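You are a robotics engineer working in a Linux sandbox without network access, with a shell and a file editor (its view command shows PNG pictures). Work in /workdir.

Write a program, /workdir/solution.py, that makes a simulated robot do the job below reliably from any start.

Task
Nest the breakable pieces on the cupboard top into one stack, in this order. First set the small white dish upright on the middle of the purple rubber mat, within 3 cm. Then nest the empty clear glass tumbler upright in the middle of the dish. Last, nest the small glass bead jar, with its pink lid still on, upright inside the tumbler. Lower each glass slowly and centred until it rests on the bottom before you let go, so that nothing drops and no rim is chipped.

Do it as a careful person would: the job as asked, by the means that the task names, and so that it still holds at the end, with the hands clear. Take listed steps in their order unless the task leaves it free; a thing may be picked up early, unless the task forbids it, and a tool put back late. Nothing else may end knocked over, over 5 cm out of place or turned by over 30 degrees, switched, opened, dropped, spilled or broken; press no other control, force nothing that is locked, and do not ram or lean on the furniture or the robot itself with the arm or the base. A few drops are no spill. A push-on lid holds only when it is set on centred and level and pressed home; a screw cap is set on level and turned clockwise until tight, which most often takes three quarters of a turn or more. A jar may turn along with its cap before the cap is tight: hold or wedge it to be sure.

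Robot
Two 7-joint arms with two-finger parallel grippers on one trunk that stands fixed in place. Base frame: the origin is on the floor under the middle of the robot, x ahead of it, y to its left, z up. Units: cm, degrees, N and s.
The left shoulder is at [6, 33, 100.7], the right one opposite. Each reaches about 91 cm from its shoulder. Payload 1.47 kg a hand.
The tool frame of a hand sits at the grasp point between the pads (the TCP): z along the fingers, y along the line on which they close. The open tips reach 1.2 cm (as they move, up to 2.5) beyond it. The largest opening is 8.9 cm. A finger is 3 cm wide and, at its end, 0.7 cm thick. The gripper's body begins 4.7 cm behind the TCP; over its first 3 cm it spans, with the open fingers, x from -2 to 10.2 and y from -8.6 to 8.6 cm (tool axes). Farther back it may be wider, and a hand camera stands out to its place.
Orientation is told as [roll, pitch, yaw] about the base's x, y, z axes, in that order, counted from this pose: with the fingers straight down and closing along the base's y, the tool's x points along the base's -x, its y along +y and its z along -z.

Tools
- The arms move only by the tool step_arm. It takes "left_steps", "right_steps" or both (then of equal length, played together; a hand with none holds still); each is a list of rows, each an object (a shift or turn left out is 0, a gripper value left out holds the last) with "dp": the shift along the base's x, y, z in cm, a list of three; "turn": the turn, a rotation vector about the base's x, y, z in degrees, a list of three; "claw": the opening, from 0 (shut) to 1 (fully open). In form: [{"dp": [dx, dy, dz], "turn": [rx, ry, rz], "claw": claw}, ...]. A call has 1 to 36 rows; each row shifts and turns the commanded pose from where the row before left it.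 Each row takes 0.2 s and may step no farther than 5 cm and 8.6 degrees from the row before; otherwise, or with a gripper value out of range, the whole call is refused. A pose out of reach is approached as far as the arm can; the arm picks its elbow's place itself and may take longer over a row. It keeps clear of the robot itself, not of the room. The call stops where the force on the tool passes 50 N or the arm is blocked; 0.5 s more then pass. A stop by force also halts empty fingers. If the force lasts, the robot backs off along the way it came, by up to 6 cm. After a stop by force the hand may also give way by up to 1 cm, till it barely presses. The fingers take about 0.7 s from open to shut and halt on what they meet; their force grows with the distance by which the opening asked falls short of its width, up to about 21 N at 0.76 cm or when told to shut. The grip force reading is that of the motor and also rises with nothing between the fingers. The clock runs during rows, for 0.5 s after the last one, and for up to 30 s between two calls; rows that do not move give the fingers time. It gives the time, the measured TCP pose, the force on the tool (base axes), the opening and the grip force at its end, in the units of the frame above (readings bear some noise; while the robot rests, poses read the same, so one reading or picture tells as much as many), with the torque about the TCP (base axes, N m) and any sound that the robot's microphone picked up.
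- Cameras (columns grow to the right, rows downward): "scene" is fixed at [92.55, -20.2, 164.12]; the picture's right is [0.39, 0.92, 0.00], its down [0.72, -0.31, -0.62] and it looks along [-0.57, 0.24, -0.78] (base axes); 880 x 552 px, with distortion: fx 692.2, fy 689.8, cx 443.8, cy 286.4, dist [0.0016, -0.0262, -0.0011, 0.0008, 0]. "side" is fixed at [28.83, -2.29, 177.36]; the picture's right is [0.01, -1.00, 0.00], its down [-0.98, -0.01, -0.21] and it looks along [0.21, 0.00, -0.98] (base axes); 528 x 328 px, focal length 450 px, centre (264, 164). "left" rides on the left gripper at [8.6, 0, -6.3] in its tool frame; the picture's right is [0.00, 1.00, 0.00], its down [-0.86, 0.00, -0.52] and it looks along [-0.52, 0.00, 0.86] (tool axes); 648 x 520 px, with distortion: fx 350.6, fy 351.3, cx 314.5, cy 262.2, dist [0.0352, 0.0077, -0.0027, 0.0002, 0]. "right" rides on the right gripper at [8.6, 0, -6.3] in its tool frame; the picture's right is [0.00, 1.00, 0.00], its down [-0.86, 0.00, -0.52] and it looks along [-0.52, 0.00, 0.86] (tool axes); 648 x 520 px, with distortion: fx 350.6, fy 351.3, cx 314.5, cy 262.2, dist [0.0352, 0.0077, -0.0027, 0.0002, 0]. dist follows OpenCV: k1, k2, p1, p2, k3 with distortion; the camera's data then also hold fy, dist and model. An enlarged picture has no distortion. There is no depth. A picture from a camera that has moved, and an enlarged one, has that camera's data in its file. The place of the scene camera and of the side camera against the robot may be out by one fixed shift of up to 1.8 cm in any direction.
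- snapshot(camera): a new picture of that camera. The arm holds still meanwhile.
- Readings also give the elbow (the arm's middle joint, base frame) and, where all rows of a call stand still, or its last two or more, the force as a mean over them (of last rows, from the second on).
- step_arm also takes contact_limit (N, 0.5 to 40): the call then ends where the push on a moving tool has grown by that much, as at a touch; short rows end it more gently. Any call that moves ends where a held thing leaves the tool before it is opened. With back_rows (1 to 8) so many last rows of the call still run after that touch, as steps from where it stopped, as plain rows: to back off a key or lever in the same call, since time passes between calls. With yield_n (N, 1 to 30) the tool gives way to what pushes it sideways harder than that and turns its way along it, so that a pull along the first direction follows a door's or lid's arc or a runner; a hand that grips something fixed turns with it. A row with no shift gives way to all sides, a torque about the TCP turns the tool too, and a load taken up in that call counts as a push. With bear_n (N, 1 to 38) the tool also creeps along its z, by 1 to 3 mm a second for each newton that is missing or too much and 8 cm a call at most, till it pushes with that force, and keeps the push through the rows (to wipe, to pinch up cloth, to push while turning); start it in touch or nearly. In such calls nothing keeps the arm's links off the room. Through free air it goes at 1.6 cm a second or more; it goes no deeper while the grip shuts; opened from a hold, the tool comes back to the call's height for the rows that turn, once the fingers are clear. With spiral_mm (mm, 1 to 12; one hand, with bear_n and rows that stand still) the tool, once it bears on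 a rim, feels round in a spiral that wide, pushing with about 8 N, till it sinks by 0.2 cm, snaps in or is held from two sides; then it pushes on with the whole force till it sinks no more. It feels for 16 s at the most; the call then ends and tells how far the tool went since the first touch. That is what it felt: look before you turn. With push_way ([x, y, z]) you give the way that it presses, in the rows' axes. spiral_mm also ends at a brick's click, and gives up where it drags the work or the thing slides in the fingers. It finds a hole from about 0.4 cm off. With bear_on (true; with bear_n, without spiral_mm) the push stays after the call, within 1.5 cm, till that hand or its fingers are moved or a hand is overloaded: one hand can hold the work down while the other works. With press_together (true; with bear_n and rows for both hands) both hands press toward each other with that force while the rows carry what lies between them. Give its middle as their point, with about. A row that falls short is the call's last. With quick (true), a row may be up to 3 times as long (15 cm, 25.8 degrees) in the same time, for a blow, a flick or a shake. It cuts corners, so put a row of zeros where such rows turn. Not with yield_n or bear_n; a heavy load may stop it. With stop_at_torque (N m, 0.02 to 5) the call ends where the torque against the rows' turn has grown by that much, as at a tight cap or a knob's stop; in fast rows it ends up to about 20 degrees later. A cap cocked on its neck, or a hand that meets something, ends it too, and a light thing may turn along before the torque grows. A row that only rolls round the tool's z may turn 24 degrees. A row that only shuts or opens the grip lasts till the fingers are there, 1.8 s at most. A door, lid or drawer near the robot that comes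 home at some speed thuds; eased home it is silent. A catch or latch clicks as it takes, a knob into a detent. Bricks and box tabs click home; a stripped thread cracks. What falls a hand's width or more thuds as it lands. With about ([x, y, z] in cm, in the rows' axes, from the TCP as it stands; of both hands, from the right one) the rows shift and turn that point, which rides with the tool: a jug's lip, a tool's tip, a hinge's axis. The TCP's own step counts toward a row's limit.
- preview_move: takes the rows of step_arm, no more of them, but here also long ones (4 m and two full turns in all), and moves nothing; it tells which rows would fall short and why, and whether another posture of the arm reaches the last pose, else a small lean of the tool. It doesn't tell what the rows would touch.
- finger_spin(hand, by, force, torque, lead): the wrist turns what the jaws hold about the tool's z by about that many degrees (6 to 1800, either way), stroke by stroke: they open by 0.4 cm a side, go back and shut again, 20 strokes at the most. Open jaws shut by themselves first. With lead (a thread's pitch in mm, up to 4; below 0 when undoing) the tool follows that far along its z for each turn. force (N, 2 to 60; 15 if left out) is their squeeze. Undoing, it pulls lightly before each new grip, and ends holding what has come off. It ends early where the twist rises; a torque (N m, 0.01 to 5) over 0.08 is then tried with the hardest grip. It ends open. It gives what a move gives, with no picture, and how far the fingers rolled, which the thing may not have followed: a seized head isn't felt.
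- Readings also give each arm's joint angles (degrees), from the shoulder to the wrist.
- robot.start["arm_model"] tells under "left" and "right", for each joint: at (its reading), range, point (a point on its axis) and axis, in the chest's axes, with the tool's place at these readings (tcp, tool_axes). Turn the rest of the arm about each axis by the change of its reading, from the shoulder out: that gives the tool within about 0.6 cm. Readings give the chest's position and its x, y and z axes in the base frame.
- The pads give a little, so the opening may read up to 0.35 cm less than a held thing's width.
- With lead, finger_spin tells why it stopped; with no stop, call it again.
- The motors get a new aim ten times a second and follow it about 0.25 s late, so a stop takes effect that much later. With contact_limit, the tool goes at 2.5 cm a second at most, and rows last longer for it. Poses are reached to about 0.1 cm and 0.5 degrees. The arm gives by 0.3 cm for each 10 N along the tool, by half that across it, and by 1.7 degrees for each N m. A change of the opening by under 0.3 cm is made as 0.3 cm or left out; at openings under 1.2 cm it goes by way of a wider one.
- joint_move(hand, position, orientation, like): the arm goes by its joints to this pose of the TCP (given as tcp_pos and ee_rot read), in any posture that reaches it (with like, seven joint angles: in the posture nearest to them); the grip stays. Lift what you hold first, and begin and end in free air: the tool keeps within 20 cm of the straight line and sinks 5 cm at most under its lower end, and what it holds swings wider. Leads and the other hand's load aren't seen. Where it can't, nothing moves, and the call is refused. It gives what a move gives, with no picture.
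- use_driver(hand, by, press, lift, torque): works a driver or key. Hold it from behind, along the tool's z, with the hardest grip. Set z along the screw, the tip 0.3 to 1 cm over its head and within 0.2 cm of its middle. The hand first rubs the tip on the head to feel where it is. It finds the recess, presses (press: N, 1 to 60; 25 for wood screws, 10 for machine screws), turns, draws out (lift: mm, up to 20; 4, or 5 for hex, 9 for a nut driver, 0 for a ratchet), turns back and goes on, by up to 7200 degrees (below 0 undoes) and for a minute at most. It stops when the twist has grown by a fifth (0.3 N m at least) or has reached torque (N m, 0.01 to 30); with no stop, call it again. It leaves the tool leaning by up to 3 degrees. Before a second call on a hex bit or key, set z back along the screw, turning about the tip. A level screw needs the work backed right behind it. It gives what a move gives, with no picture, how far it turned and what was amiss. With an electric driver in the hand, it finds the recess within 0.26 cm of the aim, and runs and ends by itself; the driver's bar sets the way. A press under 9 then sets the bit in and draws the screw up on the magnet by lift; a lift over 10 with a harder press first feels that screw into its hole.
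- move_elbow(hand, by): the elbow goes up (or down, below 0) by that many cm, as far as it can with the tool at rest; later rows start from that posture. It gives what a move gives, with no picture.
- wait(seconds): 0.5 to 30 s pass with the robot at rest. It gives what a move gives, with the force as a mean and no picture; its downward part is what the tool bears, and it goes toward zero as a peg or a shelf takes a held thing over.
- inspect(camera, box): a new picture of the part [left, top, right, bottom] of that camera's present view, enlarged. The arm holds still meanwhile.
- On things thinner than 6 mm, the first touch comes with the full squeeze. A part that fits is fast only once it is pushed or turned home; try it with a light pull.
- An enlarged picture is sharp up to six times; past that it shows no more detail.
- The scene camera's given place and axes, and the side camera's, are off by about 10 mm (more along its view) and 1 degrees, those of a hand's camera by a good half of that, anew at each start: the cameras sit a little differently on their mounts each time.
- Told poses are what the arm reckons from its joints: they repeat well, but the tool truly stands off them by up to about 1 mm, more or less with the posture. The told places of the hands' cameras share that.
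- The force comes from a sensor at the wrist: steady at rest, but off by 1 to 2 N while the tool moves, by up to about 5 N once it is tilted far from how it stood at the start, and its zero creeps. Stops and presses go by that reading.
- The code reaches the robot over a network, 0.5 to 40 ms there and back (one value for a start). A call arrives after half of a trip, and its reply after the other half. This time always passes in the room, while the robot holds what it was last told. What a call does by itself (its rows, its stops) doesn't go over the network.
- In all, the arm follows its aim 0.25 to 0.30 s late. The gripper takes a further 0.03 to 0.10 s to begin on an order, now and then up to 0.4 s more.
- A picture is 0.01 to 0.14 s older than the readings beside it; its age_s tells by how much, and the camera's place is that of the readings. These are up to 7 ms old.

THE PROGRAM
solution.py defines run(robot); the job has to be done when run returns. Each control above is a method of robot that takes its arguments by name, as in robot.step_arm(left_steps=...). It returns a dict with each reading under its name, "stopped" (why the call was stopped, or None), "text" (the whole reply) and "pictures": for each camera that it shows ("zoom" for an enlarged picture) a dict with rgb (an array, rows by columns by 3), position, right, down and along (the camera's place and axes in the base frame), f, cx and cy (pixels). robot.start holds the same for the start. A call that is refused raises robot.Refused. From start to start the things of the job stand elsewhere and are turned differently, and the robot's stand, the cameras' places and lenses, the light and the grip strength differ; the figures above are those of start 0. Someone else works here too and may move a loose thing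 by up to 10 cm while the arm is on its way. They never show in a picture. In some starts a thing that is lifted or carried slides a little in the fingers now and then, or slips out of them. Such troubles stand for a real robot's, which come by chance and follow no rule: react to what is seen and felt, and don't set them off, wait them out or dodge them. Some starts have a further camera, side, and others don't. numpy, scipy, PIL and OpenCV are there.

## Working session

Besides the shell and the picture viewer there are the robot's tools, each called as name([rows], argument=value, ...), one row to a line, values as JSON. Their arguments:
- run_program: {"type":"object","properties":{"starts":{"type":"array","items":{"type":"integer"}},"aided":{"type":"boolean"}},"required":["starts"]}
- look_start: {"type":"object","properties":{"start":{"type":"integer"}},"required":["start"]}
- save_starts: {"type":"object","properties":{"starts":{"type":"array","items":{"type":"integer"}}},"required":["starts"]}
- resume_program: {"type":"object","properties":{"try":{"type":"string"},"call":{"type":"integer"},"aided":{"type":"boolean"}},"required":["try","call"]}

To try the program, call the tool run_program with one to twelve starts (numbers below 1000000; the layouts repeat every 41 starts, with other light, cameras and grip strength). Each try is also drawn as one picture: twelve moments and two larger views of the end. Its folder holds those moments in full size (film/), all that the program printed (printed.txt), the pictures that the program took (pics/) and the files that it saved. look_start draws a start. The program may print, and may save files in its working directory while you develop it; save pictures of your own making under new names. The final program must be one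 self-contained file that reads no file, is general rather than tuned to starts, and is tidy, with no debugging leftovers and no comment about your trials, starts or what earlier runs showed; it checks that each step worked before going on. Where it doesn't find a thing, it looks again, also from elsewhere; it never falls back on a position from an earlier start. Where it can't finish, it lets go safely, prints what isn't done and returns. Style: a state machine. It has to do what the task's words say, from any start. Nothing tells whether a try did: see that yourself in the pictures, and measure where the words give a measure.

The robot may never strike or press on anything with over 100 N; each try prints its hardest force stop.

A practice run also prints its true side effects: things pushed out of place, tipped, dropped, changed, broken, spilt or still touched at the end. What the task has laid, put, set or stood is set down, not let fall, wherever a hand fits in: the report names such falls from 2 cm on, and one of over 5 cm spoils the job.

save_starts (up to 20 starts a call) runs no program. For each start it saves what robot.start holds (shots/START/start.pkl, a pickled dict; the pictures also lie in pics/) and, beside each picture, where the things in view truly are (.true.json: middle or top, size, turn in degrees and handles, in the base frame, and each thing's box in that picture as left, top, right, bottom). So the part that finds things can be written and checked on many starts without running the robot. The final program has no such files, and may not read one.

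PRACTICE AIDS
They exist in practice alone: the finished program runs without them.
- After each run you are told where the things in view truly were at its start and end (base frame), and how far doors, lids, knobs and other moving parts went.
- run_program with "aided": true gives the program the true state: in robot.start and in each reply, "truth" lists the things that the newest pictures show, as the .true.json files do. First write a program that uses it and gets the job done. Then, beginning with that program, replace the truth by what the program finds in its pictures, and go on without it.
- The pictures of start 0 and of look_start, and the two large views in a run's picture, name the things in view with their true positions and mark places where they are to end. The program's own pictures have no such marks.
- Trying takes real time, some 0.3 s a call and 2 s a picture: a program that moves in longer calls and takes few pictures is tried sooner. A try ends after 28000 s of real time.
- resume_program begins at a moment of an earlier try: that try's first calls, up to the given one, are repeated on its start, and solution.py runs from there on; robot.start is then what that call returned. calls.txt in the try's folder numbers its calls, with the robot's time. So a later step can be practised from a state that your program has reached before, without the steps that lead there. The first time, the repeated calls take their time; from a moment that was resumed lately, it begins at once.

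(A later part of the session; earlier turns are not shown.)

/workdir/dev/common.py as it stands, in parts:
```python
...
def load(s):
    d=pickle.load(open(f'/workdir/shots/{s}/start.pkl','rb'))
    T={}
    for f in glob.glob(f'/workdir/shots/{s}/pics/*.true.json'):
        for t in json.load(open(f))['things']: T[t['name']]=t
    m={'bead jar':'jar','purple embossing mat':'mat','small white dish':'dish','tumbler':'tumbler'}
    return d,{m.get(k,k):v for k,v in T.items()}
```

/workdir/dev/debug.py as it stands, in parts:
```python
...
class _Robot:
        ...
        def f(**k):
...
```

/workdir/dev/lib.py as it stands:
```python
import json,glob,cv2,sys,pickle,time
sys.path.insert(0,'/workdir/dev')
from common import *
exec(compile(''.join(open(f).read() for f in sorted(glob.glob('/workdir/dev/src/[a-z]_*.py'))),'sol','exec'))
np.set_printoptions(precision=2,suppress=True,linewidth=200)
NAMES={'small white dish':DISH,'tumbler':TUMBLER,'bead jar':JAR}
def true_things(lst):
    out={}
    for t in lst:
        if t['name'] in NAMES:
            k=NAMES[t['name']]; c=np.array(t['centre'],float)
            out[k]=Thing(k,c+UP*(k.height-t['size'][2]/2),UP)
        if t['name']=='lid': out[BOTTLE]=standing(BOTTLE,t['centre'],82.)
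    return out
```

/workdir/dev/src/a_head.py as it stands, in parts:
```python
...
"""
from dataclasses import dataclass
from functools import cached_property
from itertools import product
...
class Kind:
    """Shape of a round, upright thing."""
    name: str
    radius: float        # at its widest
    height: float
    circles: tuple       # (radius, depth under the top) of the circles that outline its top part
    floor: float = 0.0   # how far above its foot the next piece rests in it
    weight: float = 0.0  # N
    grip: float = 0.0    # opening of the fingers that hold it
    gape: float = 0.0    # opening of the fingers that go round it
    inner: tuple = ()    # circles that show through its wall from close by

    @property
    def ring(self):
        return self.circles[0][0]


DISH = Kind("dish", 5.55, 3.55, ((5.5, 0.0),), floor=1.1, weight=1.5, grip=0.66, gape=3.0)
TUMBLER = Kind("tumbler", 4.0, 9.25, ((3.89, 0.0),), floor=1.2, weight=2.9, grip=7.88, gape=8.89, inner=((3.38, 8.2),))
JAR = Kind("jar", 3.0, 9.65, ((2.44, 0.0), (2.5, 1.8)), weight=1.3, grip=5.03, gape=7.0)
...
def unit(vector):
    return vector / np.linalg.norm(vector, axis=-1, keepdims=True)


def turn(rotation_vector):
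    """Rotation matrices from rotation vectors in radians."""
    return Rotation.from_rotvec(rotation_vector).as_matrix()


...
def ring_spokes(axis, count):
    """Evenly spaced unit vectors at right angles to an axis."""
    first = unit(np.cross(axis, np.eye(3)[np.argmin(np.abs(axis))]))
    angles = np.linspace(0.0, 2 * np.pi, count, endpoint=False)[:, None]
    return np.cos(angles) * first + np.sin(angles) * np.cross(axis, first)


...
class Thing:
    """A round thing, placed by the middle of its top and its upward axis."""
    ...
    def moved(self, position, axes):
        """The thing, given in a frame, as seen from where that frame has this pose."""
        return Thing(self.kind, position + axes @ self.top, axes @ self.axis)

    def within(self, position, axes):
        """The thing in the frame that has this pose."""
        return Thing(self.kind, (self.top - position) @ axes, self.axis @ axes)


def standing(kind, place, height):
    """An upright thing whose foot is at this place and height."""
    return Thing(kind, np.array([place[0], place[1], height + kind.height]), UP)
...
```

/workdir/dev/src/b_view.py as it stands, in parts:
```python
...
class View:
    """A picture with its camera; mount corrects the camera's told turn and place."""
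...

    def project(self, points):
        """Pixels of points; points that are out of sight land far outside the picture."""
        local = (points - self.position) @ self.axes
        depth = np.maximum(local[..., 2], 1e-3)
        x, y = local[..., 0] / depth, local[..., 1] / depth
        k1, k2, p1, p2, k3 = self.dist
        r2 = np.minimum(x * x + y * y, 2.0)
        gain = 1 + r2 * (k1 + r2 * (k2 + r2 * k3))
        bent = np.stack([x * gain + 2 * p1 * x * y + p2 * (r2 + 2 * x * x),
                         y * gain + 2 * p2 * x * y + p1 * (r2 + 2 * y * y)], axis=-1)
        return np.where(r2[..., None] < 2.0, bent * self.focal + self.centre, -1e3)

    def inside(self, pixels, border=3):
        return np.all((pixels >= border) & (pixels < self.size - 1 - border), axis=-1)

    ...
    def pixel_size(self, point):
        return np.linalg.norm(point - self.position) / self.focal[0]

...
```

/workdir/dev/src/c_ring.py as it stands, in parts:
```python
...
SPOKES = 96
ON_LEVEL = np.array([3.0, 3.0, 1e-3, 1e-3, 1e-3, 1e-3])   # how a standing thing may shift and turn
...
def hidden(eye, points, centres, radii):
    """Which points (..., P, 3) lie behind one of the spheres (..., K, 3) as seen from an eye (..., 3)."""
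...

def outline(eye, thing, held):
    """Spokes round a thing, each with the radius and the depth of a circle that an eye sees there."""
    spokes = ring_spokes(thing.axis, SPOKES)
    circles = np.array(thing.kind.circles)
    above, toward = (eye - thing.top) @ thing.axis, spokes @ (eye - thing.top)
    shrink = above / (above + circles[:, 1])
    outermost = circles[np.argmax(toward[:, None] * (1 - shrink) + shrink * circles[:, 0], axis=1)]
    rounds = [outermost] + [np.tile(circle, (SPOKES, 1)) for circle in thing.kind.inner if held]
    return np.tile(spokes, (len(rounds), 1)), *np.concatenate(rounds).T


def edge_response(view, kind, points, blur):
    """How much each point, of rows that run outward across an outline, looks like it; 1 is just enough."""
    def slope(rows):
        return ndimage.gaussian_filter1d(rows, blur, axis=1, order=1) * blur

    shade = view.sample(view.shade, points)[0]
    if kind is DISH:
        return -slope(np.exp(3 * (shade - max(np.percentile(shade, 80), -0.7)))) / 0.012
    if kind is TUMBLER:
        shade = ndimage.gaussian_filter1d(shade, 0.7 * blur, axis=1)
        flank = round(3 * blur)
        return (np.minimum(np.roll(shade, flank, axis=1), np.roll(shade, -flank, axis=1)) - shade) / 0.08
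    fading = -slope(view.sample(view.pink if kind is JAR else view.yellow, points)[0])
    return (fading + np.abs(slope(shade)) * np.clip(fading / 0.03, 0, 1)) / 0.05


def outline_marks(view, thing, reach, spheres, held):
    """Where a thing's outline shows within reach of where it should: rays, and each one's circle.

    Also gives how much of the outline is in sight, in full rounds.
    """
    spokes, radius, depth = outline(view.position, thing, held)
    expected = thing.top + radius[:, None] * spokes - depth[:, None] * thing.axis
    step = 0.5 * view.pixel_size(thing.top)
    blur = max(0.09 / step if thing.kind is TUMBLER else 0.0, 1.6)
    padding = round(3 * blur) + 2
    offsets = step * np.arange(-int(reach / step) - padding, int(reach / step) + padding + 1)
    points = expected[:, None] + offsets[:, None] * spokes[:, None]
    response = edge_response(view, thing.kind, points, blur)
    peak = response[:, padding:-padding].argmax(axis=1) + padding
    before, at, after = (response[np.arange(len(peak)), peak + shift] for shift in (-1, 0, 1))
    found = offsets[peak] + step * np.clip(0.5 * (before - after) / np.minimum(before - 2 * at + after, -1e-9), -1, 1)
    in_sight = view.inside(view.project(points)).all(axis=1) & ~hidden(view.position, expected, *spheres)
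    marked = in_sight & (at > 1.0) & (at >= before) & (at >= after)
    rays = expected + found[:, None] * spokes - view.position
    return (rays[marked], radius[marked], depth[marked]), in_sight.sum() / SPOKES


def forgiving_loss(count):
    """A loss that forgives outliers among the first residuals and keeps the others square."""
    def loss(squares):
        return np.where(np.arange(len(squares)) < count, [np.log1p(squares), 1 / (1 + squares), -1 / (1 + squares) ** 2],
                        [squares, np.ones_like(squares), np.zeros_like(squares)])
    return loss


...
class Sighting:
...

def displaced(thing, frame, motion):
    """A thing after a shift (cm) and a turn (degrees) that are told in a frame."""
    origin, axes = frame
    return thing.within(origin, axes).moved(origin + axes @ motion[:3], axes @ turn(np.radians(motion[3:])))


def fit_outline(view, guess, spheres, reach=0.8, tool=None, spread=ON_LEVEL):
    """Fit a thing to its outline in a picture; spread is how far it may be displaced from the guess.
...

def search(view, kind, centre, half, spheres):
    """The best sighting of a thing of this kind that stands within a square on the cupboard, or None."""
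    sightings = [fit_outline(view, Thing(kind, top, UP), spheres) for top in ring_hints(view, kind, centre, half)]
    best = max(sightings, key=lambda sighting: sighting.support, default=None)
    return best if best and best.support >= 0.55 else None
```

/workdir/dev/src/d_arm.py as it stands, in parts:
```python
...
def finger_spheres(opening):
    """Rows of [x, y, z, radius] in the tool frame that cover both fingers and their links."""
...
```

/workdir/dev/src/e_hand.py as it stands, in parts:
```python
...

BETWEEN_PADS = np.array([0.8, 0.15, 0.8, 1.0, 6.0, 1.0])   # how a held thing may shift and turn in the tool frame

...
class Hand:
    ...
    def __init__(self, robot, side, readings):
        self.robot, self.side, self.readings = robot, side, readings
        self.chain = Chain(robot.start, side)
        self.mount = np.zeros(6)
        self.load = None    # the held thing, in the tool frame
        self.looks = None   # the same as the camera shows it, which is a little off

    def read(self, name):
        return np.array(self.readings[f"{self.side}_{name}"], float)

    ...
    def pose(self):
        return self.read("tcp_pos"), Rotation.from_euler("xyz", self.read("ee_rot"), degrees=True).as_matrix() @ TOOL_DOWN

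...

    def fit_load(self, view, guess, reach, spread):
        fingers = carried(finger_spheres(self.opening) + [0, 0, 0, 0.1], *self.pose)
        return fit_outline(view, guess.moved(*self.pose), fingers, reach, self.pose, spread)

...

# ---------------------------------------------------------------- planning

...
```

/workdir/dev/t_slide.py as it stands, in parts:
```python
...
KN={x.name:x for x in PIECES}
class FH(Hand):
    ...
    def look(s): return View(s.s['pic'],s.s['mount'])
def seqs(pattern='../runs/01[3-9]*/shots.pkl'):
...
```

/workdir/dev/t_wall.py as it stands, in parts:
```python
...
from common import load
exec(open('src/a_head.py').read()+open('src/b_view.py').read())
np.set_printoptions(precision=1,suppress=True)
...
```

run_program(starts=[41,42,44,45,46,48,51,52,53,54,55,56], aided=true)

```text
start 41: the program ran to its end; ended at 34 s after 17 calls; force stops 0; side effects: bead jar/cap is still touched; picture: runs/016_start41/film.png
truly, at the start (base frame, cm): small white dish middle [53.9, -21.5, 83.8], turned 75.0 degrees; purple embossing mat middle [48.1, -5.7, 82.1], turned -45.0 degrees; tumbler middle [58.4, 16.7, 86.6], turned 85.0 degrees; bead jar middle [73.7, 7.8, 86.6], turned -83.0 degrees; bead jar lid middle [73.7, 7.8, 90.9], turned -84.0 degrees
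truly, at the end (base frame, cm): small white dish middle [53.9, -21.5, 83.8], turned 75.0 degrees; purple embossing mat middle [48.1, -5.7, 82.1], turned -45.0 degrees; tumbler middle [58.4, 16.7, 86.6], turned 85.0 degrees; bead jar middle [48.0, -6.7, 90.4], turned -83.0 degrees; bead jar lid middle [48.0, -6.7, 94.6], turned -83.0 degrees; crumpled paper ball middle [87.5, -15.7, 83.2], turned -135.0 degrees
in hand at the end [-2.19  0.02  5.9 ] []

start 42: the program ran to its end; ended at 35 s after 17 calls; force stops 0; side effects: bead jar/cap is still touched; picture: runs/016_start42/film.png
truly, at the start (base frame, cm): small white dish middle [76.2, -6.8, 83.8], turned -30.0 degrees; purple embossing mat middle [47.9, 8.1, 82.1], turned -50.0 degrees; tumbler middle [67.8, 23.6, 86.6], turned -135.0 degrees; bead jar middle [86.1, 11.3, 86.6], turned -169.0 degrees
truly, at the end (base frame, cm): small white dish middle [76.2, -6.8, 83.8], turned -30.0 degrees; purple embossing mat middle [47.9, 8.1, 82.1], turned -50.0 degrees; tumbler middle [67.8, 23.6, 86.6], turned -135.0 degrees; bead jar middle [48.1, 8.6, 90.4], turned -170.0 degrees; bead jar lid middle [48.1, 8.6, 94.6], turned -170.0 degrees
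in hand at the end [-3.87 -0.    5.19] []

start 44: the program ran to its end; ended at 38 s after 19 calls; force stops 0; side effects: bead jar/cap is still touched; picture: runs/016_start44/film.png
truly, at the start (base frame, cm): small white dish middle [72.8, -4.2, 83.8], turned -56.0 degrees; purple embossing mat middle [49.8, 9.9, 82.1], turned -63.0 degrees; tumbler middle [75.4, 13.4, 86.6], turned -93.0 degrees; bead jar middle [79.4, -20.1, 86.6], turned 63.0 degrees
truly, at the end (base frame, cm): small white dish middle [72.8, -4.2, 83.8], turned -56.0 degrees; purple embossing mat middle [49.8, 9.9, 82.1], turned -63.0 degrees; tumbler middle [75.4, 13.4, 86.6], turned -93.0 degrees; bead jar middle [49.5, 9.1, 90.3], turned 63.0 degrees; bead jar lid middle [49.5, 9.1, 94.6], turned 63.0 degrees; crumpled paper ball middle [87.5, -8.6, 83.2], turned -135.0 degrees
in hand at the end [-2.24 -0.05  6.  ] []

start 45: the program ran to its end; ended at 31 s after 17 calls; force stops 0; side effects: bead jar/cap is still touched; picture: runs/016_start45/film.png
truly, at the start (base frame, cm): small white dish middle [79.1, -20.1, 83.8], turned -23.0 degrees; purple embossing mat middle [52.5, 2.5, 82.1], turned 41.0 degrees; tumbler middle [81.5, 23.8, 86.6], turned -19.0 degrees; bead jar middle [67.1, -8.1, 86.6], turned 0.0 degrees; bead jar lid middle [67.1, -8.1, 90.9], turned 0.0 degrees
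truly, at the end (base frame, cm): small white dish middle [79.1, -20.1, 83.8], turned -23.0 degrees; purple embossing mat middle [52.5, 2.5, 82.1], turned 41.0 degrees; tumbler middle [81.5, 23.8, 86.6], turned -19.0 degrees; bead jar middle [52.5, 3.2, 90.3], turned -1.0 degrees; bead jar lid middle [52.5, 3.2, 94.5], turned -1.0 degrees; crumpled paper ball middle [94.6, -1.5, 83.2], turned -135.0 degrees
in hand at the end [-0.82  0.06  6.25] []

start 46: the program ran to its end; ended at 33 s after 17 calls; force stops 0; side effects: bead jar/cap is still touched; picture: runs/016_start46/film.png
truly, at the start (base frame, cm): small white dish middle [69.4, -15.8, 83.8], turned 45.0 degrees; purple embossing mat middle [52.0, 1.6, 82.1], turned -30.0 degrees; tumbler middle [68.7, 13.2, 86.6], turned -99.0 degrees; bead jar middle [71.6, 0.4, 86.6], turned 8.0 degrees; bead jar lid middle [71.6, 0.4, 90.9], turned 8.0 degrees
truly, at the end (base frame, cm): small white dish middle [69.4, -15.8, 83.8], turned 45.0 degrees; purple embossing mat middle [52.0, 1.6, 82.1], turned -30.0 degrees; tumbler middle [68.7, 13.2, 86.6], turned -99.0 degrees; bead jar middle [52.7, 2.0, 90.3], turned 8.0 degrees; bead jar lid middle [52.7, 2.0, 94.5], turned 8.0 degrees; crumpled paper ball middle [91.1, -5.1, 83.2], turned -135.0 degrees
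in hand at the end [-2.18  0.06  5.93] []

start 48: the program ran to its end; ended at 34 s after 17 calls; force stops 0; side effects: bead jar/cap is still touched; picture: runs/016_start48/film.png
truly, at the start (base frame, cm): small white dish middle [74.7, -25.6, 83.8], turned -136.0 degrees; purple embossing mat middle [51.8, -0.1, 82.1], turned 46.0 degrees; tumbler middle [77.8, 13.3, 86.6], turned -25.0 degrees; bead jar middle [84.6, -2.0, 86.6], turned -80.0 degrees
truly, at the end (base frame, cm): small white dish middle [74.7, -25.6, 83.8], turned -136.0 degrees; purple embossing mat middle [51.8, -0.1, 82.1], turned 46.0 degrees; tumbler middle [77.8, 13.3, 86.6], turned -25.0 degrees; bead jar middle [51.7, 0.7, 90.2], turned -81.0 degrees; bead jar lid middle [51.7, 0.7, 94.5], turned -81.0 degrees; crumpled paper ball middle [91.1, -12.1, 83.2], turned -135.0 degrees
in hand at the end [-3.94  0.04  5.14] []

start 51: the program ran to its end; ended at 31 s after 17 calls; force stops 0; side effects: bead jar/cap is still touched; picture: runs/016_start51/film.png
truly, at the start (base frame, cm): small white dish middle [64.9, -23.5, 83.8], turned 137.0 degrees; purple embossing mat middle [46.9, -2.3, 82.1], turned 45.0 degrees; tumbler middle [68.0, 14.3, 86.6], turned -122.0 degrees; bead jar middle [58.2, 6.4, 86.6], turned -119.0 degrees; bead jar lid middle [58.2, 6.4, 90.9], turned -119.0 degrees
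truly, at the end (base frame, cm): small white dish middle [64.9, -23.5, 83.8], turned 137.0 degrees; purple embossing mat middle [46.9, -2.3, 82.1], turned 45.0 degrees; tumbler middle [68.0, 14.3, 86.6], turned -122.0 degrees; bead jar middle [46.7, -2.9, 90.3], turned -119.0 degrees; bead jar lid middle [46.7, -2.9, 94.6], turned -119.0 degrees; crumpled paper ball middle [87.5, -8.6, 83.2], turned -135.0 degrees
in hand at the end [-0.09 -0.05  5.95] []

start 52: the program ran to its end; ended at 37 s after 19 calls; force stops 0; side effects: bead jar/cap is still touched; picture: runs/016_start52/film.png
truly, at the start (base frame, cm): small white dish middle [74.8, -2.1, 83.8], turned -48.0 degrees; purple embossing mat middle [54.2, 6.8, 82.1], turned 145.0 degrees; tumbler middle [66.6, 26.7, 86.6], turned 143.0 degrees; bead jar middle [87.0, 8.5, 86.6], turned -41.0 degrees
truly, at the end (base frame, cm): small white dish middle [74.8, -2.1, 83.8], turned -48.0 degrees; purple embossing mat middle [54.2, 6.8, 82.1], turned 145.0 degrees; tumbler middle [66.6, 26.7, 86.6], turned 143.0 degrees; bead jar middle [54.4, 6.5, 90.3], turned -41.0 degrees; bead jar lid middle [54.3, 6.5, 94.5], turned -41.0 degrees; crumpled paper ball middle [94.6, -1.5, 83.2], turned -135.0 degrees
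in hand at the end [-3.81  0.04  5.04] []

start 53: the program ran to its end; ended at 33 s after 17 calls; force stops 0; side effects: bead jar/cap is still touched; picture: runs/016_start53/film.png
truly, at the start (base frame, cm): small white dish middle [75.3, -21.1, 83.8], turned -76.0 degrees; purple embossing mat middle [59.2, -2.2, 82.1], turned 175.0 degrees; tumbler middle [76.1, 14.7, 86.6], turned 5.0 degrees; bead jar middle [83.9, -8.5, 86.6], turned -37.0 degrees
truly, at the end (base frame, cm): small white dish middle [75.3, -21.1, 83.8], turned -76.0 degrees; purple embossing mat middle [59.2, -2.2, 82.1], turned 175.0 degrees; tumbler middle [76.1, 14.7, 86.6], turned 5.0 degrees; bead jar middle [58.8, -2.5, 90.3], turned -37.0 degrees; bead jar lid middle [58.8, -2.5, 94.6], turned -37.0 degrees; crumpled paper ball middle [94.6, -15.7, 83.2], turned -135.0 degrees
in hand at the end [-3.73  0.01  5.27] []

start 54: the program ran to its end; ended at 34 s after 17 calls; force stops 0; side effects: bead jar/cap is still touched; picture: runs/016_start54/film.png
truly, at the start (base frame, cm): small white dish middle [84.9, -2.8, 83.8], turned -161.0 degrees; purple embossing mat middle [64.2, 10.3, 82.1], turned 56.0 degrees; tumbler middle [86.3, 17.2, 86.6], turned 161.0 degrees; bead jar middle [80.8, -18.1, 86.6], turned 77.0 degrees
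truly, at the end (base frame, cm): small white dish middle [84.9, -2.8, 83.8], turned -161.0 degrees; purple embossing mat middle [64.2, 10.3, 82.1], turned 56.0 degrees; tumbler middle [86.3, 17.2, 86.6], turned 161.0 degrees; bead jar middle [64.6, 10.4, 90.3], turned 77.0 degrees; bead jar lid middle [64.6, 10.4, 94.6], turned 77.0 degrees; crumpled paper ball middle [98.1, -5.1, 83.2], turned -135.0 degrees
in hand at the end [-2.34  0.02  5.87] []

start 55: the program ran to its end; ended at 37 s after 19 calls; force stops 0; side effects: bead jar/cap is still touched; picture: runs/016_start55/film.png
truly, at the start (base frame, cm): small white dish middle [67.7, -7.7, 83.8], turned 142.0 degrees; purple embossing mat middle [52.0, 5.4, 82.1], turned -37.0 degrees; tumbler middle [69.6, 24.1, 86.6], turned -162.0 degrees; bead jar middle [82.6, -5.8, 86.6], turned -96.0 degrees
truly, at the end (base frame, cm): small white dish middle [67.7, -7.7, 83.8], turned 142.0 degrees; purple embossing mat middle [52.0, 5.4, 82.1], turned -37.0 degrees; tumbler middle [69.6, 24.1, 86.6], turned -162.0 degrees; bead jar middle [52.8, 5.5, 90.3], turned -96.0 degrees; bead jar lid middle [52.8, 5.5, 94.5], turned -96.0 degrees
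in hand at the end [-3.06  0.02  5.65] []

start 56: the program ran to its end; ended at 38 s after 19 calls; force stops 0; side effects: bead jar/cap is still touched; picture: runs/016_start56/film.png
truly, at the start (base frame, cm): small white dish middle [61.2, -9.1, 83.8], turned 31.0 degrees; purple embossing mat middle [45.3, 10.5, 82.1], turned 135.0 degrees; tumbler middle [69.9, 13.2, 86.6], turned -74.0 degrees; bead jar middle [78.7, 5.7, 86.6], turned 49.0 degrees
truly, at the end (base frame, cm): small white dish middle [61.2, -9.1, 83.8], turned 31.0 degrees; purple embossing mat middle [45.3, 10.5, 82.1], turned 135.0 degrees; tumbler middle [69.9, 13.2, 86.6], turned -74.0 degrees; bead jar middle [45.2, 12.2, 90.3], turned 49.0 degrees; bead jar lid middle [45.2, 12.2, 94.5], turned 49.0 degrees
in hand at the end [-3.12  0.02  5.67] []
```

```bash
cd /workdir/dev; cat > t_small.py <<'EOF'
from t_slide import *
for run in sorted(glob.glob('../runs/01[4-9]*/shots.pkl')):
    S=[s for s in pickle.load(open(run,'rb')) if s['load'] and s['load'][0]=='jar']
    if not S: continue
    out=[]
    for s in S:
        v=View(s['pic'],s['mount']); m=v.pink>.5; m[:, :150]=0; m[:,500:]=0
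        lab,n=ndimage.label(m); i=np.argmax(np.bincount(lab.ravel())[1:])+1; y,x=np.nonzero(ndimage.binary_fill_holes(lab==i))
        out.append('%d: %.1f %.1f r%.1f w%.2f'%(s['n'],x.mean(),y.mean(),np.sqrt(len(x)/np.pi),s['opening']))
    print(run[8:-10],' | '.join(out))
EOF
python t_small.py; head -20 ../runs/016_start45/log.txt | cut -c1-200; tail -5 ../runs/016_start45/calls.txt
```

```text
014_start0 178: 308.0 367.3 r71.0 w5.08 | 181: 308.2 367.4 r71.0 w5.08 | 186: 307.9 367.4 r71.0 w5.08 | 189: 306.1 369.3 r69.5 w5.08 | 192: 307.9 367.4 r71.0 w5.08
014_start32 215: 313.6 356.3 r78.2 w5.07 | 218: 313.7 356.3 r78.3 w5.07 | 223: 313.4 356.5 r78.5 w5.07
015_start1 130: 315.4 432.4 r91.4 w5.08 | 133: 315.4 432.4 r91.4 w5.08 | 138: 313.0 434.6 r89.3 w5.08 | 141: 311.1 436.8 r87.5 w5.08 | 144: 312.5 434.2 r88.6 w5.08
015_start10 124: 299.9 365.5 r77.5 w5.07 | 127: 300.3 365.7 r77.8 w5.07 | 132: 301.3 366.5 r78.3 w5.07
015_start11 114: 302.5 374.0 r69.9 w5.04 | 117: 303.3 373.2 r70.9 w5.04 | 122: 302.2 375.0 r70.3 w5.04 | 125: 303.1 374.4 r70.9 w5.04 | 128: 301.9 375.4 r70.1 w5.04
015_start2 117: 317.0 394.6 r87.0 w5.03 | 120: 317.4 395.1 r87.2 w5.03 | 125: 292.5 408.9 r53.7 w5.03 | 128: 294.0 424.0 r49.2 w5.03 | 133: 291.9 408.4 r53.2 w5.03
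015_start3 161: 304.9 376.7 r73.2 w5.05 | 164: 304.8 376.8 r73.2 w5.05 | 169: 305.1 376.7 r73.2 w5.05
015_start4 2045: 316.1 350.9 r80.7 w5.04 | 2048: 316.1 351.0 r80.7 w5.04 | 2053: 316.2 351.6 r80.9 w5.04 | 2056: 316.2 351.7 r80.4 w5.04 | 2059: 316.7 351.1 r81.4 w5.04 | 2063: 316.3 351.6 r80.9 w5.04
015_start5 131: 322.3 352.4 r68.6 w5.08 | 134: 322.6 351.6 r69.1 w5.08 | 139: 322.5 352.4 r68.8 w5.08
015_start7 135: 300.3 395.3 r77.4 w5.00 | 138: 300.4 395.3 r77.2 w5.00 | 143: 298.6 398.2 r75.1 w5.00 | 146: 298.0 399.0 r75.2 w5.00 | 149: 298.6 398.1 r75.1 w5.00
015_start9 133: 295.2 390.4 r77.6 w5.08 | 136: 295.5 390.3 r77.5 w5.08 | 141: 294.8 390.9 r77.8 w5.08
016_start41 10: 292.1 394.8 r85.3 w5.03 | 12: 292.2 395.0 r85.1 w5.03 | 16: 291.8 395.5 r85.5 w5.03
016_start42 10: 323.9 382.7 r75.1 w5.08 | 12: 324.0 381.9 r75.9 w5.08 | 16: 322.0 384.0 r74.6 w5.08
016_start44 10: 290.4 389.9 r82.3 w5.05 | 12: 290.7 389.9 r82.4 w5.05 | 18: 291.1 389.9 r82.6 w5.05
016_start45 10: 309.1 382.0 r89.1 w5.04 | 12: 309.6 382.6 r89.5 w5.04 | 16: 310.4 384.1 r90.0 w5.04
016_start46 10: 309.8 379.2 r76.4 w5.08 | 12: 309.8 379.1 r76.4 w5.08 | 16: 309.8 379.7 r76.4 w5.08
016_start48 10: 308.1 376.9 r71.7 w5.02 | 12: 308.0 377.0 r71.6 w5.02 | 16: 306.9 378.4 r70.5 w5.02
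016_start51 10: 309.8 355.8 r83.0 w5.09 | 12: 310.0 355.7 r82.8 w5.09 | 16: 310.4 353.0 r78.5 w5.09
016_start52 10: 307.8 398.1 r78.8 w5.04 | 12: 307.3 399.2 r77.6 w5.04 | 18: 306.8 399.2 r78.3 w5.04
016_start53 10: 303.3 377.0 r77.7 w5.04 | 12: 303.3 377.0 r77.6 w5.04 | 16: 303.0 377.3 r77.6 w5.04
016_start54 10: 305.8 384.6 r72.2 w5.08 | 12: 305.6 384.9 r72.1 w5.08 | 16: 306.1 384.5 r72.4 w5.08
016_start55 10: 322.7 411.4 r82.8 w5.09 | 12: 322.7 411.8 r82.6 w5.09 | 18: 322.7 411.5 r82.9 w5.09
016_start56 10: 336.2 377.1 r66.9 w5.04 | 12: 336.4 376.1 r67.5 w5.04 | 18: 338.8 372.1 r71.4 w5.04
  18.8       fit 0.4 [-0.01 -0.06 -1.12] [-0.22  0.2  -0.04] 0.47/0.91
  18.8    #10 load None top [-0.01  0.01 -0.05] tilt 0.0 true tilt,foot (0, 82.0) foot 82.00 w 5.04
  18.8    #11 TRUE in hand [-0.82  0.06  6.25] change [-0.  0.  0.] down [-0.17  0.01  0.98] tilt 0 w 5.04 F [0.0, -0.2, -1.5] [0.04, -0.01, -0.01]
  21.1 #12 carry jar right [66.83 -8.17 96.3 ] az 22 lean 10 [21. 30.  1. 80. -1. 60.  2.]
  31.2 end; real 83 s wall (45.0, np.float64(80.43942312210547)) [array([0., 0., 0., 0., 0., 0.]), array([0., 0., 0., 0., 0., 0.])]
13 21.2 s preview_move
14 24.6 s step_arm
15 26.9 s step_arm
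16 26.9 s snapshot
17 31.2 s step_arm
```

```bash
cd /workdir/dev; python - <<'EOF'
p='src/a_head.py'; s=open(p).read()
s=s.replace("    inner: tuple = ()    # circles that show through its wall from close by\n","")
s=s.replace(", inner=((3.38, 8.2),))",")")
s=s.replace("first = unit(np.cross(axis, np.eye(3)[np.argmin(np.abs(axis))]))","first = unit(np.cross(axis, [0.0, 1.0, 0.0]))")
s=s.replace('''    """Evenly spaced unit vectors at right angles to an axis."""''','''    """Evenly spaced unit vectors at right angles to an axis that does not run along y."""''')
s=s.replace("from dataclasses import dataclass\n","from copy import copy\nfrom dataclasses import dataclass\n")
s=s.replace('''    def within(self, position, axes):
        """The thing in the frame that has this pose."""''','''    def displaced(self, motion):
        """The thing after a turn (the last three values) about its frame's origin and a shift (the first three)."""
        return self.moved(motion[:3], turn(np.radians(motion[3:6])))

    def within(self, position, axes):
        """The thing in the frame that has this pose."""''')
open(p,'w').write(s)

p='src/b_view.py'; s=open(p).read()
s=s.replace('''    def project(self, points):''','''    def within(self, position, axes):
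        """The view in the frame that has this pose."""
        view = copy(self)
        view.position, view.axes = (self.position - position) @ axes, axes.T @ self.axes
        return view

    def project(self, points):''')
open(p,'w').write(s)

p='src/c_ring.py'; s=open(p).read()
a=s.index("def outline(eye"); b=s.index("def edge_response")
s=s[:a]+'''def outline(eye, thing):
    """Spokes round a thing, and for each the radius and the depth of the circle that an eye sees outermost."""
    spokes = ring_spokes(thing.axis, SPOKES)
    circles = np.array(thing.kind.circles)
    above, toward = (eye - thing.top) @ thing.axis, spokes @ (eye - thing.top)
    shrink = above / (above + circles[:, 1])
    radius, depth = circles[np.argmax(toward[:, None] * (1 - shrink) + shrink * circles[:, 0], axis=1)].T
    return spokes, radius, depth


'''+s[b:]
a=s.index("def outline_marks"); b=s.index("def forgiving_loss")
s=s[:a]+'''def trace_outline(view, thing, reach, spheres, known=0.0):
    """For each spoke, how far outside its circle the outline shows (NaN where it does not), and whether it could.

    The outline is sought within reach of a known trace.
    """
    spokes, radius, depth = outline(view.position, thing)
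    expected = thing.top + (radius + np.nan_to_num(known))[:, None] * spokes - depth[:, None] * thing.axis
    step = 0.5 * view.pixel_size(thing.top)
    blur = max(0.09 / step if thing.kind is TUMBLER else 0.0, 1.6)
    padding = round(3 * blur) + 2
    offsets = step * np.arange(-int(reach / step) - padding, int(reach / step) + padding + 1)
    points = expected[:, None] + offsets[:, None] * spokes[:, None]
    response = edge_response(view, thing.kind, points, blur)
    peak = response[:, padding:-padding].argmax(axis=1) + padding
    before, at, after = (response[np.arange(SPOKES), peak + shift] for shift in (-1, 0, 1))
    found = offsets[peak] + step * np.clip(0.5 * (before - after) / np.minimum(before - 2 * at + after, -1e-9), -1, 1)
    in_sight = view.inside(view.project(points)).all(axis=1) & ~hidden(view.position, expected, *spheres) & np.isfinite(known)
    return np.where(in_sight & (at > 1.0) & (at >= before) & (at >= after), known + found, np.nan), in_sight


'''+s[b:]
a=s.index("def displaced"); b=s.index("def search(")
s=s[:a]+'''def fit_outline(view, guess, spheres, reach=0.8, spread=ON_LEVEL, known=0.0):
    """Fit a thing to its outline in a picture; spread is how far it may be displaced from the guess.

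    A last fitted value lets a rounded rim look a little wider or narrower than it is.
    """
    pixel, spread = view.pixel_size(guess.top), np.append(spread, 0.03)

    def misfit(values, rays, radius, depth):
        thing = guess.displaced(values)
        centres = thing.top - depth[:, None] * thing.axis - view.position
        return np.linalg.norm(rays * (centres @ thing.axis / (rays @ thing.axis))[:, None] - centres, axis=1) - radius - values[6]

    values = np.zeros(7)
    for width in (reach, 0.6 * reach, 0.3, 0.25):
        thing = guess.displaced(values)
        trace, in_sight = trace_outline(view, thing, max(width, 2.0 * pixel), spheres, known)
        spokes, radius, depth = outline(view.position, thing)
        rays = thing.top + (radius + trace)[:, None] * spokes - depth[:, None] * thing.axis - view.position
        marks = [each[np.isfinite(trace)] for each in (rays, radius + known, depth)]
        if len(marks[0]) < 12:
            return Sighting(guess, 0.0, in_sight.mean())
        scale = max(0.25 * width, 0.5 * pixel)
        values = least_squares(lambda v: np.append(misfit(v, *marks), scale * v / spread), values,
                               x_scale=spread, loss=forgiving_loss(len(marks[0])), f_scale=scale).x
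    support = np.sum(np.abs(misfit(values, *marks)) < max(0.1, 0.9 * pixel)) / SPOKES
    return Sighting(guess.displaced(values), support, in_sight.mean())


'''+s[b:]
open(p,'w').write(s)

p='src/e_hand.py'; s=open(p).read()
a=s.index("    def fit_load("); b=s.index("# ---------------------------------------------------------------- planning")
s=s[:a]+'''    def fingers(self):
        spheres = finger_spheres(self.opening)
        return spheres[:, :3], spheres[:, 3] + 0.1

    def take(self, thing):
        """Note how a thing that has just been gripped, and still stands, lies in the hand and looks there."""
        self.load = thing.within(*self.pose)
        if thing.kind is not DISH:
            self.load.top[1] = 0.0
        view = self.look().within(*self.pose)
        self.looks = fit_outline(view, self.load, self.fingers(), 0.5, np.array([0.03, 0.05, 0.03, 0.1, 0.1, 0.1])).thing
        self.trace = trace_outline(view, self.looks, 0.25, self.fingers())[0]

    def fit_load(self, view, guess, spread=BETWEEN_PADS):
        return fit_outline(view.within(*self.pose), guess, self.fingers(), 0.6, spread, self.trace)

    def regard_load(self, view):
        """See whether the load has slid in the fingers, and note how it lies now."""
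        return False


'''+s[b:]
s=s.replace("        self.looks = None   # the same as the camera shows it, which is a little off\n","        self.looks = None   # the same as the camera shows it, which is a little off\n        self.trace = None   # its outline there\n")
s=s.replace("np.array([0.8, 0.15, 0.8, 1.0, 6.0, 1.0])","np.array([0.6, 0.05, 0.6, 0.3, 3.0, 0.3])")
open(p,'w').write(s)
EOF
cat > t_noise.py <<'EOF'
from t_slide import *
for kn in sys.argv[1:]:
  for run,Q in seqs('../runs/01[345]*/shots.pkl'):
    k=KN[Q[0]['load'][0]]
    if k.name!=kn: continue
    h=FH(); h.s=Q[0]; load=Thing(k,*Q[0]['load'][1:]); h.take(load.moved(*h.pose)); looks=h.looks
    lean=np.degrees(np.arccos(-h.pose[1][2,2])); line=f"{run[4:]:8} {k.name} l{lean:2.0f} bias {looks.top-load.top} {np.isfinite(h.trace).mean():.2f} |"
    for s in Q[1:]:
        h.s=s; v=h.look(); f=h.fit_load(v,looks); g=h.fit_load(v,looks,BETWEEN_PADS*1e-3)
        line+=f" still {g.support:.2f} free {f.support:.2f}/{f.in_sight:.2f} {f.thing.top-looks.top} {np.degrees(f.thing.axis-looks.axis)@np.cross([0,1,0],looks.axis):4.1f} |"
    print(line)
EOF
python t_noise.py dish tumbler jar
```

```text
start32  dish l22 bias [ 0.    0.02 -0.05] 0.72 | still 0.67 free 0.66/0.70 [ 0.01 -0.02 -0.06]  0.2 | still 0.44 free 0.54/0.70 [0.   0.   0.04] -0.0 |
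start0   dish l22 bias [-0.04  0.03 -0.06] 0.64 | still 0.55 free 0.55/0.62 [-0.01  0.   -0.  ]  0.1 | still 0.54 free 0.54/0.62 [ 0.02  0.   -0.01]  0.2 |
start32  dish l22 bias [ 0.02 -0.04 -0.03] 0.72 | still 0.62 free 0.67/0.71 [ 0.02 -0.   -0.01]  0.1 | still 0.27 free 0.54/0.71 [-0.03  0.01  0.1 ]  0.1 |
start1   dish l22 bias [-0.04 -0.02 -0.08] 0.72 | still 0.69 free 0.70/0.70 [ 0.   -0.01  0.01]  0.1 | still 0.66 free 0.67/0.70 [ 0.   -0.01  0.01]  0.0 |
start10  dish l22 bias [-0.04 -0.04 -0.07] 0.71 | still 0.68 free 0.68/0.70 [-0.01 -0.02  0.  ]  0.0 | still 0.33 free 0.65/0.70 [-0.01 -0.01  0.06]  0.0 |
start11  dish l22 bias [-0.09  0.03 -0.09] 0.72 | still 0.54 free 0.70/0.71 [0.03 0.   0.02]  0.2 | still 0.48 free 0.70/0.71 [0.01 0.01 0.03]  0.3 |
start2   dish l22 bias [-0.02  0.05 -0.06] 0.72 | still 0.61 free 0.62/0.71 [ 0.03  0.01 -0.04]  0.2 | still 0.60 free 0.65/0.71 [ 0.04  0.   -0.04]  0.3 |
start3   dish l22 bias [-0.02 -0.03 -0.03] 0.75 | still 0.67 free 0.74/0.75 [-0.01 -0.04 -0.02]  0.2 | still 0.70 free 0.73/0.74 [0.01 0.   0.02]  0.2 |
start4   dish l22 bias [ 0.04  0.08 -0.  ] 0.72 | still 0.70 free 0.71/0.72 [ 0.02 -0.01  0.01] -0.0 | still 0.33 free 0.69/0.72 [0.02 0.   0.05]  0.1 |
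start5   dish l22 bias [-0.02 -0.13 -0.02] 0.74 | still 0.73 free 0.73/0.73 [-0.  0.  0.]  0.1 | still 0.70 free 0.70/0.73 [ 0.   -0.01 -0.01]  0.1 |
start7   dish l22 bias [-0.01  0.08 -0.07] 0.68 | still 0.64 free 0.64/0.68 [-0.01 -0.01  0.  ] -0.0 | still 0.62 free 0.65/0.68 [ 0.02 -0.03 -0.02]  0.1 |
start9   dish l22 bias [-0.12 -0.1  -0.09] 0.68 | still 0.64 free 0.64/0.68 [0.   0.01 0.01] -0.0 | still 0.48 free 0.64/0.68 [0.02 0.02 0.  ]  0.2 |
start32  tumbler l 0 bias [ 0.    0.01 -0.06] 0.40 | still 0.29 free 0.32/0.32 [-0.01  0.02  0.05]  0.2 | still 0.25 free 0.28/0.30 [0.01 0.02 0.01]  0.2 |
start0   tumbler l 0 bias [0.01 0.02 0.01] 0.40 | still 0.35 free 0.35/0.38 [-0.03 -0.   -0.  ]  0.1 | still 0.27 free 0.29/0.38 [ 0.02  0.   -0.04] -0.3 |
start32  tumbler l 0 bias [ 0.01  0.02 -0.06] 0.41 | still 0.30 free 0.32/0.34 [ 0.02 -0.02  0.04] -0.0 | still 0.24 free 0.27/0.33 [0.07 0.   0.01]  0.4 |
start32  tumbler l40 bias [ 0.   -0.04  0.01] 0.44 | still 0.44 free 0.43/0.43 [ 0.01 -0.02 -0.01]  0.0 | still 0.44 free 0.42/0.42 [-0.03 -0.04  0.02] -0.7 |
start1   tumbler l10 bias [ 0.01  0.03 -0.  ] 0.28 | still 0.27 free 0.27/0.28 [ 0.02 -0.01  0.02] -0.2 | still 0.26 free 0.26/0.28 [ 0.01  0.03 -0.04] -0.2 |
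start10  tumbler l 0 bias [ 0.   -0.09  0.03] 0.38 | still 0.34 free 0.35/0.35 [0.02 0.02 0.03]  0.1 | still 0.26 free 0.27/0.35 [-0.08 -0.01  0.04] -0.5 |
start11  tumbler l 0 bias [0.02 0.08 0.02] 0.34 | still 0.32 free 0.32/0.34 [-0.03  0.01  0.01] -0.0 | still 0.31 free 0.31/0.34 [-0.05 -0.01  0.  ] -0.3 |
start2   tumbler l10 bias [ 0.02  0.01 -0.04] 0.40 | still 0.36 free 0.35/0.38 [ 0.01 -0.01  0.07]  1.1 | still 0.36 free 0.36/0.39 [ 0.02  0.04 -0.01] -0.3 |
start3   tumbler l40 bias [-0.01 -0.13  0.02] 0.49 | still 0.48 free 0.48/0.48 [0.01 0.02 0.02] -0.2 | still 0.48 free 0.48/0.48 [ 0.02  0.03 -0.02] -0.2 |
start4   tumbler l50 bias [-0.03 -0.06 -0.01] 0.53 | still 0.50 free 0.50/0.51 [-0.05 -0.    0.05] -0.1 | still 0.47 free 0.48/0.51 [-0.06 -0.02  0.08]  0.1 |
start5   tumbler l10 bias [ 0.01  0.01 -0.  ] 0.50 | still 0.47 free 0.46/0.47 [ 0.02 -0.03 -0.02]  0.2 | still 0.45 free 0.46/0.48 [ 0.03 -0.01 -0.05]  0.1 |
start7   tumbler l50 bias [-0.02  0.03  0.  ] 0.52 | still 0.50 free 0.50/0.51 [-0.02  0.03 -0.  ]  0.1 | still 0.47 free 0.48/0.51 [-0.1  -0.05 -0.02]  1.2 |
start9   tumbler l50 bias [-0.03  0.01  0.  ] 0.41 | still 0.41 free 0.41/0.41 [ 0.   -0.   -0.05] -0.0 | still 0.40 free 0.40/0.41 [-0.05 -0.02  0.04]  0.2 |
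start0   jar l40 bias [0.04 0.   0.03] 0.96 | still 0.84 free 0.89/0.89 [-0.01 -0.03 -0.03] -0.5 | still 0.84 free 0.88/0.88 [-0.02 -0.03 -0.02]  0.1 |
start32  jar l10 bias [ 0.01 -0.04  0.  ] 0.91 | still 0.85 free 0.85/0.85 [0.01 0.03 0.02] -0.2 | still 0.85 free 0.86/0.86 [0.06 0.02 0.  ] -1.4 |
start1   jar l50 bias [0.03 0.09 0.02] 0.71 | still 0.67 free 0.65/0.65 [-0.02 -0.04  0.02] -0.1 | still 0.68 free 0.66/0.66 [-0.03 -0.03  0.  ] -0.2 |
start10  jar l 0 bias [ 0.    0.28 -0.02] 0.86 | still 0.84 free 0.84/0.85 [ 0.    0.01 -0.  ]  0.4 | still 0.82 free 0.82/0.85 [ 0.02 -0.01 -0.01]  0.1 |
start11  jar l40 bias [ 0.01  0.03 -0.  ] 0.95 | still 0.89 free 0.89/0.89 [ 0.01 -0.01 -0.01] -0.1 | still 0.89 free 0.89/0.89 [ 0.04 -0.01 -0.01] -1.0 |
start2   jar l60 bias [-0.    0.04 -0.02] 0.93 | still 0.84 free 0.86/0.86 [-0.    0.01 -0.03]  0.0 | still 0.84 free 0.86/0.86 [0.   0.07 0.02]  0.0 |
start3   jar l20 bias [ 0.01 -0.05 -0.01] 0.92 | still 0.81 free 0.84/0.84 [ 0.02 -0.    0.01] -0.8 | still 0.78 free 0.77/0.80 [0.05 0.02 0.02] -2.7 |
start4   jar l10 bias [ 0.03 -0.08  0.02] 0.91 | still 0.84 free 0.85/0.86 [ 0.01 -0.02  0.  ]  0.2 | still 0.82 free 0.82/0.85 [ 0.06 -0.01 -0.01] -0.9 |
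start5   jar l20 bias [ 0.03 -0.12  0.02] 0.90 | still 0.86 free 0.88/0.90 [-0.02 -0.01  0.  ]  1.0 | still 0.86 free 0.86/0.89 [ 0.01  0.02 -0.03]  0.6 |
start7   jar l40 bias [0.02 0.08 0.01] 0.92 | still 0.85 free 0.84/0.84 [-0.02  0.03  0.01] -0.2 | still 0.85 free 0.86/0.86 [-0.04  0.02  0.04] -0.4 |
start9   jar l30 bias [-0.01 -0.03 -0.03] 0.96 | still 0.85 free 0.83/0.89 [ 0.04 -0.    0.02] -0.9 | still 0.85 free 0.83/0.88 [ 0.08 -0.01 -0.  ] -1.1 |
```

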